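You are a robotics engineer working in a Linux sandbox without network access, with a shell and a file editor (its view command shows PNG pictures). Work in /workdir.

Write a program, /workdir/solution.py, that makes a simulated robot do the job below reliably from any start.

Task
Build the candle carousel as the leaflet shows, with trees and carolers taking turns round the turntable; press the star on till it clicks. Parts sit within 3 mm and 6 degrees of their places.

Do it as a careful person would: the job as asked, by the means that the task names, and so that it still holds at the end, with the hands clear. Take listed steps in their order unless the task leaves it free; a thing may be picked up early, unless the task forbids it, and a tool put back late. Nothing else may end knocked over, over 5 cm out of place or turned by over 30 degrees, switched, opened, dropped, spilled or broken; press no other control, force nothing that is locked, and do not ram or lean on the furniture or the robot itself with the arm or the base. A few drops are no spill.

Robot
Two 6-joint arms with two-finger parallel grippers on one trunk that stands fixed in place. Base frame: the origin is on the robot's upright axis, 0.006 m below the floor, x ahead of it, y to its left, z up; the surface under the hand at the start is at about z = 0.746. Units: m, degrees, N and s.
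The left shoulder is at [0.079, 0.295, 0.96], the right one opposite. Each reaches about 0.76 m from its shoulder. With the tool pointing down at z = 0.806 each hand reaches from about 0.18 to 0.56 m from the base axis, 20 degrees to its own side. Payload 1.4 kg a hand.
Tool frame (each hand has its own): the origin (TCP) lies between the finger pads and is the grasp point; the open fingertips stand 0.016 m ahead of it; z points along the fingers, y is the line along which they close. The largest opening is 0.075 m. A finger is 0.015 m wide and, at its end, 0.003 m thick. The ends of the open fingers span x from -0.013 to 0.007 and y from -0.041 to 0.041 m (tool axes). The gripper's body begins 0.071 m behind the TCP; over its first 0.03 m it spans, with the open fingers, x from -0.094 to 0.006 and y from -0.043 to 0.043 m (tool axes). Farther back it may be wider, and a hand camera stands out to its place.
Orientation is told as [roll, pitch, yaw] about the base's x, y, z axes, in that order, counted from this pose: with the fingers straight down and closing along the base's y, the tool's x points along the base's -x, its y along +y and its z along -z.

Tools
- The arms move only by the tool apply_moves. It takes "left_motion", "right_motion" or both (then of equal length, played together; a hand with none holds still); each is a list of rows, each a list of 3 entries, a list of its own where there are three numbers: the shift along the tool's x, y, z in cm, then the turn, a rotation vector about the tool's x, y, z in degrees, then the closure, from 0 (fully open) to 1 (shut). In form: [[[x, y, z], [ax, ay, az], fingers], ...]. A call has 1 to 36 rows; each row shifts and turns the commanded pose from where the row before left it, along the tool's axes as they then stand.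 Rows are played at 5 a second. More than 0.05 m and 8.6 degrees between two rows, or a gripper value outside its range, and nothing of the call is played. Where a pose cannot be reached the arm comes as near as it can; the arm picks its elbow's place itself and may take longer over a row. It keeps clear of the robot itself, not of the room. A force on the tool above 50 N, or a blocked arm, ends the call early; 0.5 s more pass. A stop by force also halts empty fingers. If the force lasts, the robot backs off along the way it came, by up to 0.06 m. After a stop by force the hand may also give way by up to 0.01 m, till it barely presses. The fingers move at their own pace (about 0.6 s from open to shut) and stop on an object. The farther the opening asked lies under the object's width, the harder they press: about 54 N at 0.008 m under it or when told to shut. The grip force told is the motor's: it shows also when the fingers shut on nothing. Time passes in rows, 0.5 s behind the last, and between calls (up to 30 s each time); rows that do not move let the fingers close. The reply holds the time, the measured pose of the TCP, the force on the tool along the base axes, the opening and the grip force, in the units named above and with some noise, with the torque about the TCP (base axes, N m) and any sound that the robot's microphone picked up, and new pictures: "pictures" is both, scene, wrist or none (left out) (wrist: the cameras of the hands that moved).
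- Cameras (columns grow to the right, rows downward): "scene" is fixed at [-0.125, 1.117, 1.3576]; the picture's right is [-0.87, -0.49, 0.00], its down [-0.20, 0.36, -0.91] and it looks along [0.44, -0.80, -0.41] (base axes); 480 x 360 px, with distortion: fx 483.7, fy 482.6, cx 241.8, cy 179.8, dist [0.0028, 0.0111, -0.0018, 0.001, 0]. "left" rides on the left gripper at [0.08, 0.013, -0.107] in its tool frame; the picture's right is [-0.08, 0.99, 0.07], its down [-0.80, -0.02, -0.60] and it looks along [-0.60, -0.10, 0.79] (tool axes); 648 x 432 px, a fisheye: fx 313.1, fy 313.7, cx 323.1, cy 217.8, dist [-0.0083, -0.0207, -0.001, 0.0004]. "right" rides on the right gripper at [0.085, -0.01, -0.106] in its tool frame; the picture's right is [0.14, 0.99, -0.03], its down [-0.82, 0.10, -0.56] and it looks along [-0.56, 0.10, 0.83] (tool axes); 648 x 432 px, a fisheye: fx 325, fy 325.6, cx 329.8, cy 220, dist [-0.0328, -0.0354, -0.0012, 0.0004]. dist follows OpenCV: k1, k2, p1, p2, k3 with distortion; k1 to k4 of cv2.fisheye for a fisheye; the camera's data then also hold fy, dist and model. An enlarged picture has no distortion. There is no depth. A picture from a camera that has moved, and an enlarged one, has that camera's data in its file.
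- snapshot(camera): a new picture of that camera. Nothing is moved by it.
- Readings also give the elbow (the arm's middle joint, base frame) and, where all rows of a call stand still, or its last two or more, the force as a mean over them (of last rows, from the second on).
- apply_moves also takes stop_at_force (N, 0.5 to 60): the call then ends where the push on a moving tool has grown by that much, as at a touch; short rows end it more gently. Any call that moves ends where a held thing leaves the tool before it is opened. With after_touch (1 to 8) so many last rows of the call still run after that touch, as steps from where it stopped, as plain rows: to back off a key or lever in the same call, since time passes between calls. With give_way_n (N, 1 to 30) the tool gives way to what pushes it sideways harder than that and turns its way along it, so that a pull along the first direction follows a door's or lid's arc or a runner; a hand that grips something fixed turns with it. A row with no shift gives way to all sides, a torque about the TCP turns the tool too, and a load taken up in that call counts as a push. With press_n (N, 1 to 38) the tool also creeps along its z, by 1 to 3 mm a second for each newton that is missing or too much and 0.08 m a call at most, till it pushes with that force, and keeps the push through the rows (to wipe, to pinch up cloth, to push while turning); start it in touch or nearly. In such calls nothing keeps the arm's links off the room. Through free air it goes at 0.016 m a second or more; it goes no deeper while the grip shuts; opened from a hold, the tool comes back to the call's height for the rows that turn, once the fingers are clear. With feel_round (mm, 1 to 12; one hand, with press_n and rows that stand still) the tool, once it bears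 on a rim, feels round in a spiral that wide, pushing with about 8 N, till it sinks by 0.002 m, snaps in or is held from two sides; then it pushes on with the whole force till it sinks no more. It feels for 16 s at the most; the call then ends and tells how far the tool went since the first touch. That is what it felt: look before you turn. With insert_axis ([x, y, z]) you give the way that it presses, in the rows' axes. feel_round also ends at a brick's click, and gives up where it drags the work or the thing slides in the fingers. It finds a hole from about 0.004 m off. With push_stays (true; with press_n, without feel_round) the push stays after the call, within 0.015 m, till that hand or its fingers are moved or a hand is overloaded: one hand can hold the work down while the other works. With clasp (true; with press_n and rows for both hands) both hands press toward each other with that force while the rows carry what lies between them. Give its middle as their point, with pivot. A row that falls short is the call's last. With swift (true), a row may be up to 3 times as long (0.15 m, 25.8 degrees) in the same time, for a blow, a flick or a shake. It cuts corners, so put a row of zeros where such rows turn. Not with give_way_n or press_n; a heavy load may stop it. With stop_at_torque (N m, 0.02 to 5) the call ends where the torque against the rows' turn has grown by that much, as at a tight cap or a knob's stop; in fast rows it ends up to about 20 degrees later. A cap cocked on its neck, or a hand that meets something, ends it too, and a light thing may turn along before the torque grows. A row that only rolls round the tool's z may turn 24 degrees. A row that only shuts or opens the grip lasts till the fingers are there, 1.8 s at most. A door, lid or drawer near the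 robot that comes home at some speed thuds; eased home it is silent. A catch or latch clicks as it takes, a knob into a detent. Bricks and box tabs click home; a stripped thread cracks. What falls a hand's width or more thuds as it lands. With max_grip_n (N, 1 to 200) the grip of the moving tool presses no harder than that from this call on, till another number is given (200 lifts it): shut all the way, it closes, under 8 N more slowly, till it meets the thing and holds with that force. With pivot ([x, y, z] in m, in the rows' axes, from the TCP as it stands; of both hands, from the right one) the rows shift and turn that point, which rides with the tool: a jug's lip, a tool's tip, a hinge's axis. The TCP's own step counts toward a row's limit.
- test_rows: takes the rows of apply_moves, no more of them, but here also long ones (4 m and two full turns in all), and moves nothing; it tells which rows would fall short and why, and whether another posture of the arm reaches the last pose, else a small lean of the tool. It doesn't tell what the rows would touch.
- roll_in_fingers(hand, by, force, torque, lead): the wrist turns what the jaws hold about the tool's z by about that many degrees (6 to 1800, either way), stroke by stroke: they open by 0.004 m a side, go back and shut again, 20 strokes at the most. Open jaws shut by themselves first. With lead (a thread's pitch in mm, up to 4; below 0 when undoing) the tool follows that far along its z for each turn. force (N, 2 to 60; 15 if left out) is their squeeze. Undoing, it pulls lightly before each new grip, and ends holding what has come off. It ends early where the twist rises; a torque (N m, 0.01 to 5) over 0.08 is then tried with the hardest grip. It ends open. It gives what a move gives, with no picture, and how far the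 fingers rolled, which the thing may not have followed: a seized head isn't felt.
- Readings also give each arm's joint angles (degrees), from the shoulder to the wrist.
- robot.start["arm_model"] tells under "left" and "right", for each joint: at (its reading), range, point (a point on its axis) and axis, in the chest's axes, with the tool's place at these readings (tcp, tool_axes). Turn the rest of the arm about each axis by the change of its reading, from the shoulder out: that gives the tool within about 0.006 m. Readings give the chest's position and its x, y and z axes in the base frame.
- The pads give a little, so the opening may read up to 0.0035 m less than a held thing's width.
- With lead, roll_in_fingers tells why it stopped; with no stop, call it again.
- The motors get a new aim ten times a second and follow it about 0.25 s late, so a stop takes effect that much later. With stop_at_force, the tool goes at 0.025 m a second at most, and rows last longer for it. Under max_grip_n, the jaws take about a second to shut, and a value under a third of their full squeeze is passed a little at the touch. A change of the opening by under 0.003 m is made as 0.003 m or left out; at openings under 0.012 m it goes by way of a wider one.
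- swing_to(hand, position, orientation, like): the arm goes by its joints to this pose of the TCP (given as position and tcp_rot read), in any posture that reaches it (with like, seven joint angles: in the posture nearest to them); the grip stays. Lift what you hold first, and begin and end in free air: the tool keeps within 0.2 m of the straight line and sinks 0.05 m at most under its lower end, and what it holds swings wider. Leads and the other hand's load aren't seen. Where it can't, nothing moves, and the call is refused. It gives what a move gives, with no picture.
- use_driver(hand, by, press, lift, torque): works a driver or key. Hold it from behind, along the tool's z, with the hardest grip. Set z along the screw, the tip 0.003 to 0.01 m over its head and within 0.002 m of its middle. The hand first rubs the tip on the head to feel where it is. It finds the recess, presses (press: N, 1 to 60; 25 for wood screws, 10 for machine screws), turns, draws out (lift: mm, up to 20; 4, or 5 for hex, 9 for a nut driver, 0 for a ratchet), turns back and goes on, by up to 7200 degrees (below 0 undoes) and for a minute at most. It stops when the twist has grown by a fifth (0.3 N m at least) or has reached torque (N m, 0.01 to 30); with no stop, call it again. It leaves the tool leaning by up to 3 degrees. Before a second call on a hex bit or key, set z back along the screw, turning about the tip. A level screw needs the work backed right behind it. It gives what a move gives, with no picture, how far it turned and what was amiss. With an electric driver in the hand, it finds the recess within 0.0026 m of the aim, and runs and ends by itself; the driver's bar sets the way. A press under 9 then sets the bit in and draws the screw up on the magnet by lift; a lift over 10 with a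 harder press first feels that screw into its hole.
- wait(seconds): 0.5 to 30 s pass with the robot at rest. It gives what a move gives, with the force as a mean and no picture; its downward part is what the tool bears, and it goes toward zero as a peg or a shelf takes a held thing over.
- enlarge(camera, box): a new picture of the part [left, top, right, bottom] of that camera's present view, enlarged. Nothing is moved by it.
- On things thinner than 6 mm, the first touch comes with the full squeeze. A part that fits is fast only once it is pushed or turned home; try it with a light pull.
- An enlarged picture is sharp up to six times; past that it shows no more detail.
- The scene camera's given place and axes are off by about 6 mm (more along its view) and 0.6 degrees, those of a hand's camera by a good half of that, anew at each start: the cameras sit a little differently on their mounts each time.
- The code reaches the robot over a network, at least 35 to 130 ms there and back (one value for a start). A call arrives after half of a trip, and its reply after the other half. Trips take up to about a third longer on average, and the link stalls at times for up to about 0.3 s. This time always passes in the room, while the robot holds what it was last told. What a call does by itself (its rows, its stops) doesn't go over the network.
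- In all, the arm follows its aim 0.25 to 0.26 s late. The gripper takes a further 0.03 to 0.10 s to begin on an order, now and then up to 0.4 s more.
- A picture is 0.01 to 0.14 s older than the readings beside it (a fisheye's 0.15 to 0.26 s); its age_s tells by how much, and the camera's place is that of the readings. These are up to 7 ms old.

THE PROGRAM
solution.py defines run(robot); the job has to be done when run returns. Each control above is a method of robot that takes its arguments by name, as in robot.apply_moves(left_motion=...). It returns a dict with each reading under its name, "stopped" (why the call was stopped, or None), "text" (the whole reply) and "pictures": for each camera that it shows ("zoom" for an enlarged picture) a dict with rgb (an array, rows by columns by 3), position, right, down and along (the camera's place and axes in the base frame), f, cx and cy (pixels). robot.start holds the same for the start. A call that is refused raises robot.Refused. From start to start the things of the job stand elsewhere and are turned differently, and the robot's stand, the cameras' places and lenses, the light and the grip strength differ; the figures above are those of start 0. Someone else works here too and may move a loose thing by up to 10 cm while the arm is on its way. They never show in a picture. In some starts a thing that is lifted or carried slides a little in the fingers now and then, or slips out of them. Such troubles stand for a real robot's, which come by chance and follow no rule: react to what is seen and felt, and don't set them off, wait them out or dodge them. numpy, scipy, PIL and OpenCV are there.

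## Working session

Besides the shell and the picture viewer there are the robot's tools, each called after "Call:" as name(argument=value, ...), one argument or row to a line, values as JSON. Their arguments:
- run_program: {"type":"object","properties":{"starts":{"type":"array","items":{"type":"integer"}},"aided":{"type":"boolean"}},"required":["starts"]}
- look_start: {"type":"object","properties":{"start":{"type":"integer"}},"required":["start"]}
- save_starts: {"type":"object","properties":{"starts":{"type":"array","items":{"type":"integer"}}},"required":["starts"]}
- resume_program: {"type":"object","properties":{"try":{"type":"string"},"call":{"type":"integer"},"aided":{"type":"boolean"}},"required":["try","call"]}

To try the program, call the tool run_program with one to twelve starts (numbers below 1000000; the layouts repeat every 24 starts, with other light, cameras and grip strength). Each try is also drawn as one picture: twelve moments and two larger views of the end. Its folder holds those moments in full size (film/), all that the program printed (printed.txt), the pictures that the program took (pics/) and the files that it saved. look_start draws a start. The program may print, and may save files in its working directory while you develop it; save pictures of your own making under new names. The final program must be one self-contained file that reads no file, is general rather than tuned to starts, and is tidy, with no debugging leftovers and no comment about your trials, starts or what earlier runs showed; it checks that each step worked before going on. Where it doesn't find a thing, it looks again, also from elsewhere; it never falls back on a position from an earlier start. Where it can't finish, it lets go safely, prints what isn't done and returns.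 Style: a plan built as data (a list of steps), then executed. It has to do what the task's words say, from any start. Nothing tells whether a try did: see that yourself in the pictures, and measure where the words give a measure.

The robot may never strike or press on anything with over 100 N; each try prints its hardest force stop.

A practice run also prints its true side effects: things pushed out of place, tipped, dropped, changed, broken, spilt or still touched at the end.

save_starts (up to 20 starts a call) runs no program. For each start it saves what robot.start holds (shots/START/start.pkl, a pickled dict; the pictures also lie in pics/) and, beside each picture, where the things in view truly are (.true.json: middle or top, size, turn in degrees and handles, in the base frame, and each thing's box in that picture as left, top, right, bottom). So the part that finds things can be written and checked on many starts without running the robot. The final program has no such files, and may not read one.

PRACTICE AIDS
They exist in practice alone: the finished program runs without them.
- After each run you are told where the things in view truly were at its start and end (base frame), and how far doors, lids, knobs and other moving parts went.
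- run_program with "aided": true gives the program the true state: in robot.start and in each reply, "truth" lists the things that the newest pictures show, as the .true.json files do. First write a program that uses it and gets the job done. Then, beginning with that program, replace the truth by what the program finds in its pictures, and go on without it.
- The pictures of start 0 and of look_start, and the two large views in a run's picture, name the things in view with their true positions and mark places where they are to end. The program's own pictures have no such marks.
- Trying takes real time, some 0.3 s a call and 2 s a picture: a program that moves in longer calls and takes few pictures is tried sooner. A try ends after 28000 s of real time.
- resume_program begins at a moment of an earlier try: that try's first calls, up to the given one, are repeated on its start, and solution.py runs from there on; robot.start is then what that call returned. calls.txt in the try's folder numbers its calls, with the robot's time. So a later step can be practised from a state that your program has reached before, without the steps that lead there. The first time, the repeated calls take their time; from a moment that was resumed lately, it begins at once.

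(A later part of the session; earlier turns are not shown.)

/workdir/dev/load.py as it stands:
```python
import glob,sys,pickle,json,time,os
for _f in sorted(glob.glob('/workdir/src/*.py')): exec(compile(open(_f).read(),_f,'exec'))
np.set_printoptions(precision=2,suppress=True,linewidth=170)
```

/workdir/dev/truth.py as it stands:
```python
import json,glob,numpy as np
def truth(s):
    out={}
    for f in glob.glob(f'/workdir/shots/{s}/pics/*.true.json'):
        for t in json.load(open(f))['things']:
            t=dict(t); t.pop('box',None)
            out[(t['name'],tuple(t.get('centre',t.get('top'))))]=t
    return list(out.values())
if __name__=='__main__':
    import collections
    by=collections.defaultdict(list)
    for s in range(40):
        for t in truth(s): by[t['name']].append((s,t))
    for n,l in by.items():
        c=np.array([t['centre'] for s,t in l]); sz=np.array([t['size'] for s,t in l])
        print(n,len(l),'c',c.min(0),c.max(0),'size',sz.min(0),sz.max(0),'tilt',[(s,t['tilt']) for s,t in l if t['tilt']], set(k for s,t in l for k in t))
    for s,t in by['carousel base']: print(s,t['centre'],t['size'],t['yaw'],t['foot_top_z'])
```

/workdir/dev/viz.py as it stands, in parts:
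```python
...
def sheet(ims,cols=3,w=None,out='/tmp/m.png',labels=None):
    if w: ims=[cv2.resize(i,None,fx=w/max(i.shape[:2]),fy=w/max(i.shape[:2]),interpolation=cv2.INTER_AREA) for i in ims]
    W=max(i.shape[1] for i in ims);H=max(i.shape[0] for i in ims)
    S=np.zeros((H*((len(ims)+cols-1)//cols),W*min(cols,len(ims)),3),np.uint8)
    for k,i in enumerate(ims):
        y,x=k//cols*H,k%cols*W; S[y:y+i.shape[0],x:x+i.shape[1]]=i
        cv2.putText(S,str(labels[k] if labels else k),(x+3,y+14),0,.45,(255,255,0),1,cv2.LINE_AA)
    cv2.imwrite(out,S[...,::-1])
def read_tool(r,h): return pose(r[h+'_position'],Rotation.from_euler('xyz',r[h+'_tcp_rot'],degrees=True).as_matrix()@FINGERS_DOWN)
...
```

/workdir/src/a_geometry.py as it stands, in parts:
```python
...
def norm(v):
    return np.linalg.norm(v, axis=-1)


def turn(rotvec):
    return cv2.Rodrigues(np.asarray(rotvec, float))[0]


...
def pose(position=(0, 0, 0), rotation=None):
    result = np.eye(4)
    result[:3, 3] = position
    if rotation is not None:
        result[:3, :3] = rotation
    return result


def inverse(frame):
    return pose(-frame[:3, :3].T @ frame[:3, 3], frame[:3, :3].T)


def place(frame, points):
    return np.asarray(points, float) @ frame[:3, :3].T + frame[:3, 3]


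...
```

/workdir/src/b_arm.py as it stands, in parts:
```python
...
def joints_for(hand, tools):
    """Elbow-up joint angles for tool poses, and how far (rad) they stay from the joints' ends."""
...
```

```bash
cd /workdir/dev; cat > plot.py <<'E'
import numpy as np,cv2
def plot(series,w=600,h=260,title='',xs=None,line=True):
    im=np.full((h,w,3),255,np.uint8); a=np.concatenate([np.ravel(s) for s in series]); lo,hi=a.min(),a.max()+1e-9
    for s,c in zip(series,[(200,0,0),(0,0,220),(0,150,0),(0,0,0),(200,120,0),(150,0,150)]):
        x=np.arange(len(s)) if xs is None else np.asarray(xs); P=np.c_[10+(x-x.min())/(np.ptp(x)+1e-9)*(w-20),h-10-(np.asarray(s)-lo)/(hi-lo)*(h-35)].astype(np.int32)
        if line: cv2.polylines(im,[P],False,c,1,cv2.LINE_AA)
        for p in P: cv2.circle(im,tuple(p.tolist()),2,c,-1)
    cv2.putText(im,f'{title} y {lo:.2f}..{hi:.2f}'+('' if xs is None else f' x {np.min(xs):.2f}..{np.max(xs):.2f}'),(25,14),0,.45,(0,0,0),1,cv2.LINE_AA); return im
E
cat > f_fric.py <<'E'
from viz import *
from plot import plot
log=pickle.load(open('/workdir/runs/005_start0/log.pkl','rb')); h='right'
C=[];Q=[]
for n,k,r,cmd in log[4:]:
    if n=='apply_moves': C.append(joints_for(h,pose(*cmd[h]))[0]/DEG); Q.append(joints_for(h,read_tool(r,h))[0]/DEG)
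C=np.array(C);Q=np.array(Q)
sheet([plot([C[:,j],Q[:,j]],title=str(j)) for j in range(6)],cols=2)
for run in ('007_start0','007_start1','007_start5'):
  log=pickle.load(open(f'/workdir/runs/{run}/log.pkl','rb'))
  for h in HANDS:
    E=np.array([(joints_for(h,pose(*cmd[h]))[0]-joints_for(h,read_tool(r,h))[0])/DEG for n,k,r,cmd in log[1:141] if h+'_motion' in k]); print(run,h,E.mean(0),E.std(0))
print(E[::3])
E
python3 f_fric.py
```

```text
007_start0 left [ 0.01  0.15 -0.34  0.35 -0.03  0.13] [0.18 0.43 0.56 0.34 0.24 0.31]
007_start0 right [ 0.13  0.12 -0.21  0.16 -0.03 -0.01] [0.18 0.35 0.36 0.24 0.21 0.22]
007_start1 left [-0.08  0.14 -0.17  0.15  0.07  0.1 ] [0.19 0.32 0.37 0.34 0.19 0.34]
007_start1 right [-0.14  0.24 -0.3   0.2   0.17  0.18] [0.23 0.52 0.74 0.53 0.26 0.23]
007_start5 left [-0.    0.17 -0.39  0.34  0.03  0.1 ] [0.17 0.38 0.43 0.28 0.18 0.24]
007_start5 right [-0.06 -0.05  0.09  0.09  0.06  0.1 ] [0.21 0.36 0.4  0.38 0.24 0.31]
[[-0.22  0.23 -0.37  0.49  0.27  0.54]
 [ 0.05  0.07 -0.07  0.18 -0.02 -0.25]
 [ 0.13  0.09 -0.07  0.2  -0.18 -0.14]
 [ 0.23  0.05  0.46 -0.37 -0.38 -0.  ]
 [-0.25 -0.45  0.28 -0.19  0.33 -0.11]
 [-0.16 -0.5   0.51 -0.5   0.02 -0.27]
 [ 0.05 -0.03  0.06 -0.07  0.04  0.14]
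 [-0.43 -0.06 -0.2   0.4   0.51  0.58]
 [-0.13  0.16  0.12  0.13  0.03  0.09]
 [-0.15  0.58 -0.64  0.64 -0.18 -0.6 ]]
```

View /tmp/m.png

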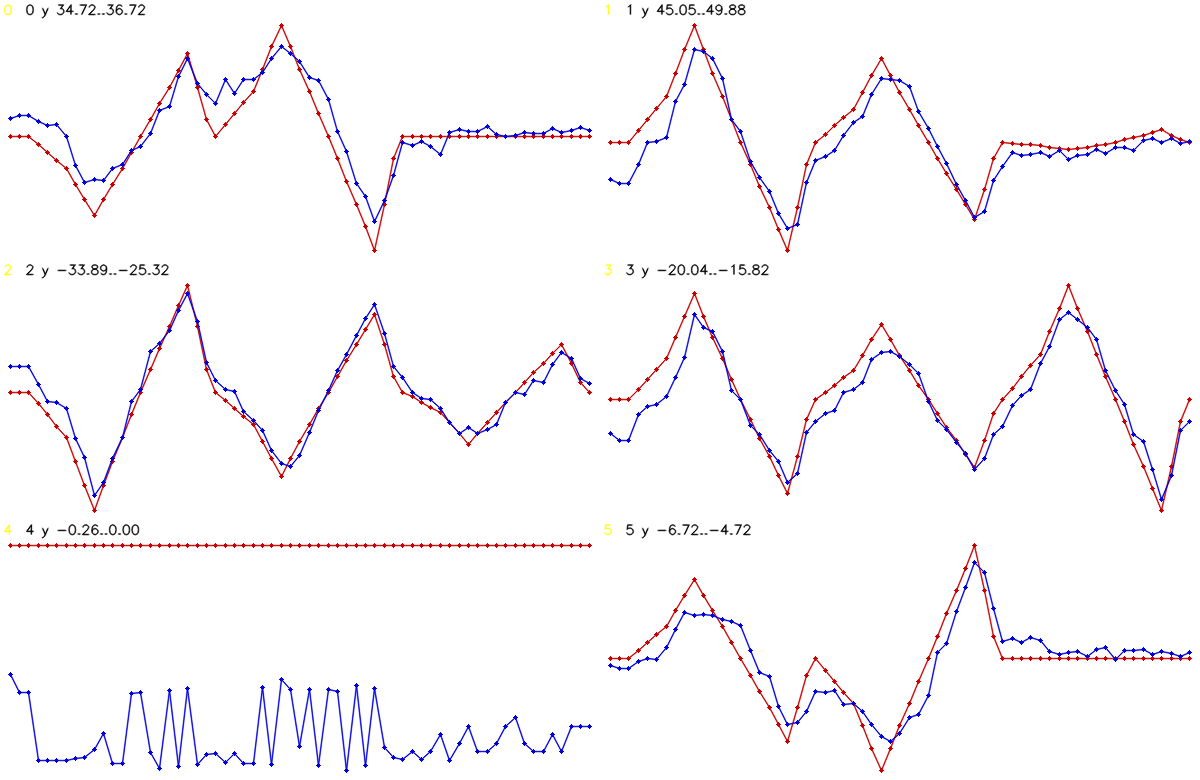

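```bash
cd /workdir/dev; cat > f_lay.py <<'E'
from viz import *
from truth import truth
col={'base':(200,120,0),'turntable':(150,150,150),'tree':(0,150,0),'caroler':(220,0,0),'pillar':(160,100,40),'candle':(0,0,220),'cross':(220,0,160),'spindle':(0,0,0)}
ims=[np.full((520,1000,3),255,np.uint8) for _ in range(2)]; md=[]
for s in range(24):
    T=truth(s); B=[t for t in T if 'base' in t['name']][0]; k=B['size'][0]/.206; F=pose(B['centre'],turn(UP*(B['yaw']+90)*DEG))
    for t in T:
        n=t['name'].split()[-1]; p=place(inverse(F),t['centre'])/k*1000; q=np.array(t['centre'])*1000
        cv2.circle(ims[0],(int(480-p[1]),int(130-p[0])),3,col[n],-1); cv2.circle(ims[1],(int(500-q[1]*.95),int(620-q[0]*.95)),3,col[n],-1)
    L=[t for t in T if t['name'].split()[-1] in('tree','caroler','pillar','candle','spindle')]
    d=sorted((round(norm(np.subtract(a['centre'],b['centre'])[:2])*1000),a['name'].split()[-1][:3]+'-'+b['name'].split()[-1][:3]) for a,b in itertools.combinations(L,2))
    p=[place(inverse(F),t['centre'])/k*1000 for t in T if 'pillar' in t['name']]; p=min(p,key=lambda a:a[1])
    print(s,d[:3],p[:2].round(),round(k,3))
cv2.circle(ims[0],(480,130),103,(200,120,0),1)
for y in(300,-300): cv2.circle(ims[1],(int(500-y*.95),int(620-57)),int(480*.95),(180,180,180),1)
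sheet(ims,cols=1)
E
python3 f_lay.py
```

```text
0 [(42, 'car-spi'), (45, 'car-spi'), (51, 'car-car')] [ 19. 158.] 1.044
1 [(39, 'pil-can'), (40, 'tre-pil'), (42, 'car-spi')] [ 57. 179.] 0.927
2 [(37, 'pil-can'), (38, 'pil-can'), (40, 'car-spi')] [ 51. 168.] 0.927
3 [(34, 'pil-can'), (37, 'pil-can'), (49, 'car-spi')] [ 31. 156.] 0.971
4 [(32, 'car-spi'), (34, 'pil-can'), (42, 'can-can')] [ -8. 169.] 0.937
5 [(41, 'car-spi'), (46, 'can-can'), (54, 'can-can')] [ -0. 171.] 0.942
6 [(37, 'car-car'), (51, 'car-spi'), (56, 'can-can')] [ 46. 153.] 0.981
7 [(34, 'pil-can'), (44, 'car-can'), (51, 'pil-pil')] [ 26. 169.] 0.942
8 [(36, 'pil-can'), (42, 'car-can'), (56, 'can-can')] [ 47. 161.] 0.971
9 [(35, 'tre-can'), (39, 'pil-can'), (41, 'car-pil')] [  7. 161.] 0.971
10 [(37, 'pil-can'), (50, 'car-can'), (50, 'pil-pil')] [ 15. 154.] 0.961
11 [(34, 'car-spi'), (38, 'pil-can'), (44, 'tre-spi')] [ 19. 171.] 0.981
12 [(35, 'car-spi'), (37, 'pil-can'), (47, 'tre-spi')] [ 36. 150.] 0.961
13 [(29, 'car-spi'), (44, 'can-can'), (45, 'car-tre')] [ 24. 166.] 0.942
14 [(47, 'pil-pil'), (48, 'car-car'), (49, 'can-can')] [ 45. 159.] 0.937
15 [(29, 'car-spi'), (36, 'pil-can'), (50, 'car-car')] [ 27. 169.] 0.937
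16 [(35, 'car-can'), (45, 'car-can'), (46, 'car-can')] [ 21. 158.] 1.044
17 [(27, 'car-spi'), (38, 'pil-can'), (41, 'car-car')] [ 27. 163.] 0.951
18 [(34, 'pil-can'), (51, 'car-can'), (57, 'car-pil')] [ 20. 161.] 1.029
19 [(32, 'car-spi'), (37, 'pil-can'), (38, 'pil-can')] [ -9. 168.] 0.966
20 [(60, 'can-can'), (60, 'pil-pil'), (61, 'can-can')] [ 21. 156.] 1.049
21 [(31, 'pil-can'), (39, 'tre-car'), (53, 'can-can')] [-10. 179.] 0.932
22 [(34, 'car-tre'), (36, 'pil-can'), (37, 'pil-can')] [ 30. 158.] 0.971
23 [(39, 'pil-can'), (44, 'pil-pil'), (48, 'can-can')] [ 75. 168.] 0.937
```

View /tmp/m.png

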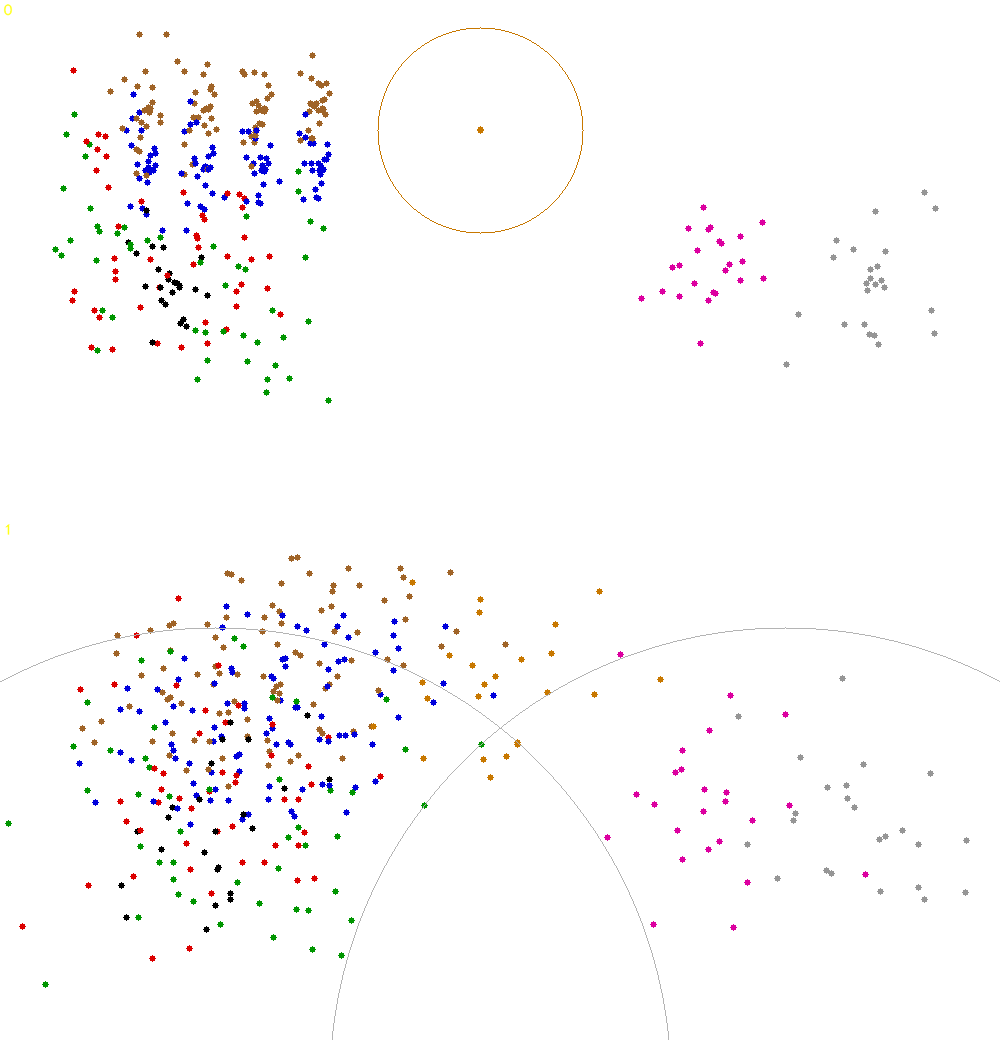

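```bash
cd /workdir && ls -la . src dev runs && cat src/a_geometry.py src/b_arm.py
```

```text
.:
total 36
drwxr-xr-x  8 agent agent 4096 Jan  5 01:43 .
drwxr-xr-x 22 root  root  4096 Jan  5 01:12 ..
drwxr-xr-x  3 agent agent 4096 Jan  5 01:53 dev
drwxr-xr-x  2 agent agent 4096 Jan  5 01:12 pics
drwxr-xr-x  9 agent agent 4096 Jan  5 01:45 runs
drwxr-xr-x 42 agent agent 4096 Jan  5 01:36 shots
-rw-r--r--  1 agent agent 2436 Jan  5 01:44 solution.py
drwxr-xr-x  2 agent agent 4096 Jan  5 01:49 src
drwxr-xr-x  3 agent agent 4096 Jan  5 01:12 start0

dev:
total 152
drwxr-xr-x 3 agent agent  4096 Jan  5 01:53 .
drwxr-xr-x 8 agent agent  4096 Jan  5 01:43 ..
drwxr-xr-x 2 agent agent  4096 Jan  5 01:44 __pycache__
-rw-r--r-- 1 agent agent 79580 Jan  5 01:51 calib.pkl
-rw-r--r-- 1 agent agent  1536 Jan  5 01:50 f_base.py
-rw-r--r-- 1 agent agent  1025 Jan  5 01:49 f_base2.py
-rw-r--r-- 1 agent agent  2120 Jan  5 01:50 f_base3.py
-rw-r--r-- 1 agent agent  1595 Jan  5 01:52 f_fing.py
-rw-r--r-- 1 agent agent   339 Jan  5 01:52 f_fing0.py
-rw-r--r-- 1 agent agent   678 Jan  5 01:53 f_fric.py
-rw-r--r-- 1 agent agent  1798 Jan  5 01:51 f_kin.py
-rw-r--r-- 1 agent agent  1260 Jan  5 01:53 f_lay.py
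-rw-r--r-- 1 agent agent   188 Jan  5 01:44 load.py
-rwxr-xr-x 1 agent agent   673 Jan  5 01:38 mont.py
-rw-r--r-- 1 agent agent   738 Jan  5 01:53 plot.py
-rw-r--r-- 1 agent agent   826 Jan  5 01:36 truth.py
-rw-r--r-- 1 agent agent  4438 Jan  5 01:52 viz.py
-rw-r--r-- 1 agent agent  2829 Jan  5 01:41 xlib.py

runs:
total 36
drwxr-xr-x 9 agent agent 4096 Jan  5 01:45 .
drwxr-xr-x 8 agent agent 4096 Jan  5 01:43 ..
drwxr-xr-x 3 agent agent 4096 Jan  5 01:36 003_start1
drwxr-xr-x 4 agent agent 4096 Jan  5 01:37 004_start1
drwxr-xr-x 4 agent agent 4096 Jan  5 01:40 005_start0
drwxr-xr-x 4 agent agent 4096 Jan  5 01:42 006_start0
drwxr-xr-x 4 agent agent 4096 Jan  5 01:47 007_start0
drwxr-xr-x 4 agent agent 4096 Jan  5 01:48 007_start1
drwxr-xr-x 4 agent agent 4096 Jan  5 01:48 007_start5

src:
total 44
drwxr-xr-x 2 agent agent  4096 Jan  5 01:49 .
drwxr-xr-x 8 agent agent  4096 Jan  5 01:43 ..
-rw-r--r-- 1 agent agent  2278 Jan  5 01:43 a_geometry.py
-rw-r--r-- 1 agent agent  2122 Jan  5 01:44 b_arm.py
-rw-r--r-- 1 agent agent  8871 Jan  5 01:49 c_shapes.py
-rw-r--r-- 1 agent agent 13186 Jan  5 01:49 e_pictures.py
import itertools
from dataclasses import dataclass

import cv2
import numpy as np
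from scipy.optimize import least_squares
from scipy.spatial import ConvexHull
from scipy.spatial.transform import Rotation

MM = 0.001
DEG = np.pi / 180
UP = np.array([0.0, 0.0, 1.0])
HANDS = ("left", "right")
FINGERS_DOWN = np.diag([-1.0, 1.0, -1.0])


class Trouble(Exception):
    """A step did not work."""


# ---------------------------------------------------------------- geometry

def unit(v):
    v = np.asarray(v, float)
    return v / (np.linalg.norm(v, axis=-1, keepdims=True) + 1e-12)


def norm(v):
    return np.linalg.norm(v, axis=-1)


def turn(rotvec):
    return cv2.Rodrigues(np.asarray(rotvec, float))[0]


def turn_of(matrix):
    return Rotation.from_matrix(matrix).as_rotvec()


def turn_onto(a, b):
    """The shortest rotation that takes direction a to direction b."""
    axis = np.cross(a, b)
    return turn(unit(axis) * np.arctan2(norm(axis), np.dot(a, b)))


def pose(position=(0, 0, 0), rotation=None):
    result = np.eye(4)
    result[:3, 3] = position
    if rotation is not None:
        result[:3, :3] = rotation
    return result


def inverse(frame):
    return pose(-frame[:3, :3].T @ frame[:3, 3], frame[:3, :3].T)


def place(frame, points):
    return np.asarray(points, float) @ frame[:3, :3].T + frame[:3, 3]


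def shifted(frame, shift):
    return pose(frame[:3, 3] + shift, frame[:3, :3])


def nudged(frame, twist):
    """The frame shifted by twist[:3] and turned about its own origin by twist[3:]."""
    return pose(frame[:3, 3] + twist[:3], turn(twist[3:]) @ frame[:3, :3])


def twist_between(a, b):
    return np.r_[b[:3, 3] - a[:3, 3], turn_of(b[:3, :3] @ a[:3, :3].T)]


def lean_of(frame):
    return np.arccos(np.clip(frame[2, 2], -1, 1))


def yaw_of(frame):
    level = turn_onto(frame[:3, 2], UP) @ frame[:3, 0]
    return np.arctan2(level[1], level[0])


def heading(angle):
    return np.stack([np.cos(angle), np.sin(angle), np.zeros_like(angle)], -1)


def wrap(angle, period=2 * np.pi):
    return (angle + period / 2) % period - period / 2


def hand_rotation(yaw, tilt):
    """Tool axes for fingers that lean by tilt from straight down, toward the heading yaw."""
    return turn(yaw * UP) @ turn([0, -tilt, 0]) @ FINGERS_DOWN


# ---------------------------------------------------------------- arm kinematics

SHOULDER = {"left": np.array([0.06, 0.3, 0.96]), "right": np.array([0.06, -0.3, 0.96])}
JOINT_AXES = np.eye(3)[[2, 1, 1, 1, 0, 2]]
LINKS = np.array([[20, 0, 0], [0, 0, 264], [245, 0, 60], [0, 0, -74], [0, 0, 0], [-44, 0, -166.3]]) * MM
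JOINT_RANGE = np.array([[-148, 148], [-88, 118], [-88, 85], [-178, -2], [-88, 88], [-118, 118]]) * DEG


def forward(hand, joints):
    """The tool's pose and the six joint frames."""
    frame, frames = pose(SHOULDER[hand]), []
    for axis, angle, link in zip(JOINT_AXES, joints, LINKS):
        frames.append(frame @ pose(rotation=turn(axis * angle)))
        frame = frames[-1] @ pose(link)
    return frame @ pose(rotation=FINGERS_DOWN), np.array(frames)


def joints_for(hand, tools):
    """Elbow-up joint angles for tool poses, and how far (rad) they stay from the joints' ends."""
    axes = tools[..., :3, :3] @ FINGERS_DOWN
    wrist = tools[..., :3, 3] - axes @ LINKS[5] - SHOULDER[hand]
    swing = np.arctan2(wrist[..., 1], wrist[..., 0])
    out, side = heading(swing), heading(swing + np.pi / 2)
    back = axes[..., 2]
    pitch = np.arctan2((back * out).sum(-1), back[..., 2])
    roll = -np.arcsin(np.clip((back * side).sum(-1), -1, 1))
    ahead = out * np.cos(pitch)[..., None] - UP * np.sin(pitch)[..., None]
    spin = np.arctan2(-(ahead * axes[..., 1]).sum(-1), (ahead * axes[..., 0]).sum(-1))
    far = norm(wrist[..., :2]) - LINKS[0, 0] - LINKS[3, 2] * np.sin(pitch)
    high = wrist[..., 2] - LINKS[3, 2] * np.cos(pitch)
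    upper, fore = norm(LINKS[1]), norm(LINKS[2])
    cosine = (far ** 2 + high ** 2 - upper ** 2 - fore ** 2) / (2 * upper * fore)
    bend = np.arccos(np.clip(cosine, -1, 1))
    lift = np.arctan2(far, high) - np.arctan2(fore * np.sin(bend), upper + fore * np.cos(bend))
    elbow = bend - np.arctan2(LINKS[2, 0], LINKS[2, 2])
    joints = np.stack([swing, lift, elbow, pitch - lift - elbow, roll, spin], -1)
    room = np.minimum(joints - JOINT_RANGE[:, 0], JOINT_RANGE[:, 1] - joints).min(-1)
    return joints, np.minimum(room, (0.97 - cosine) * 3)
```

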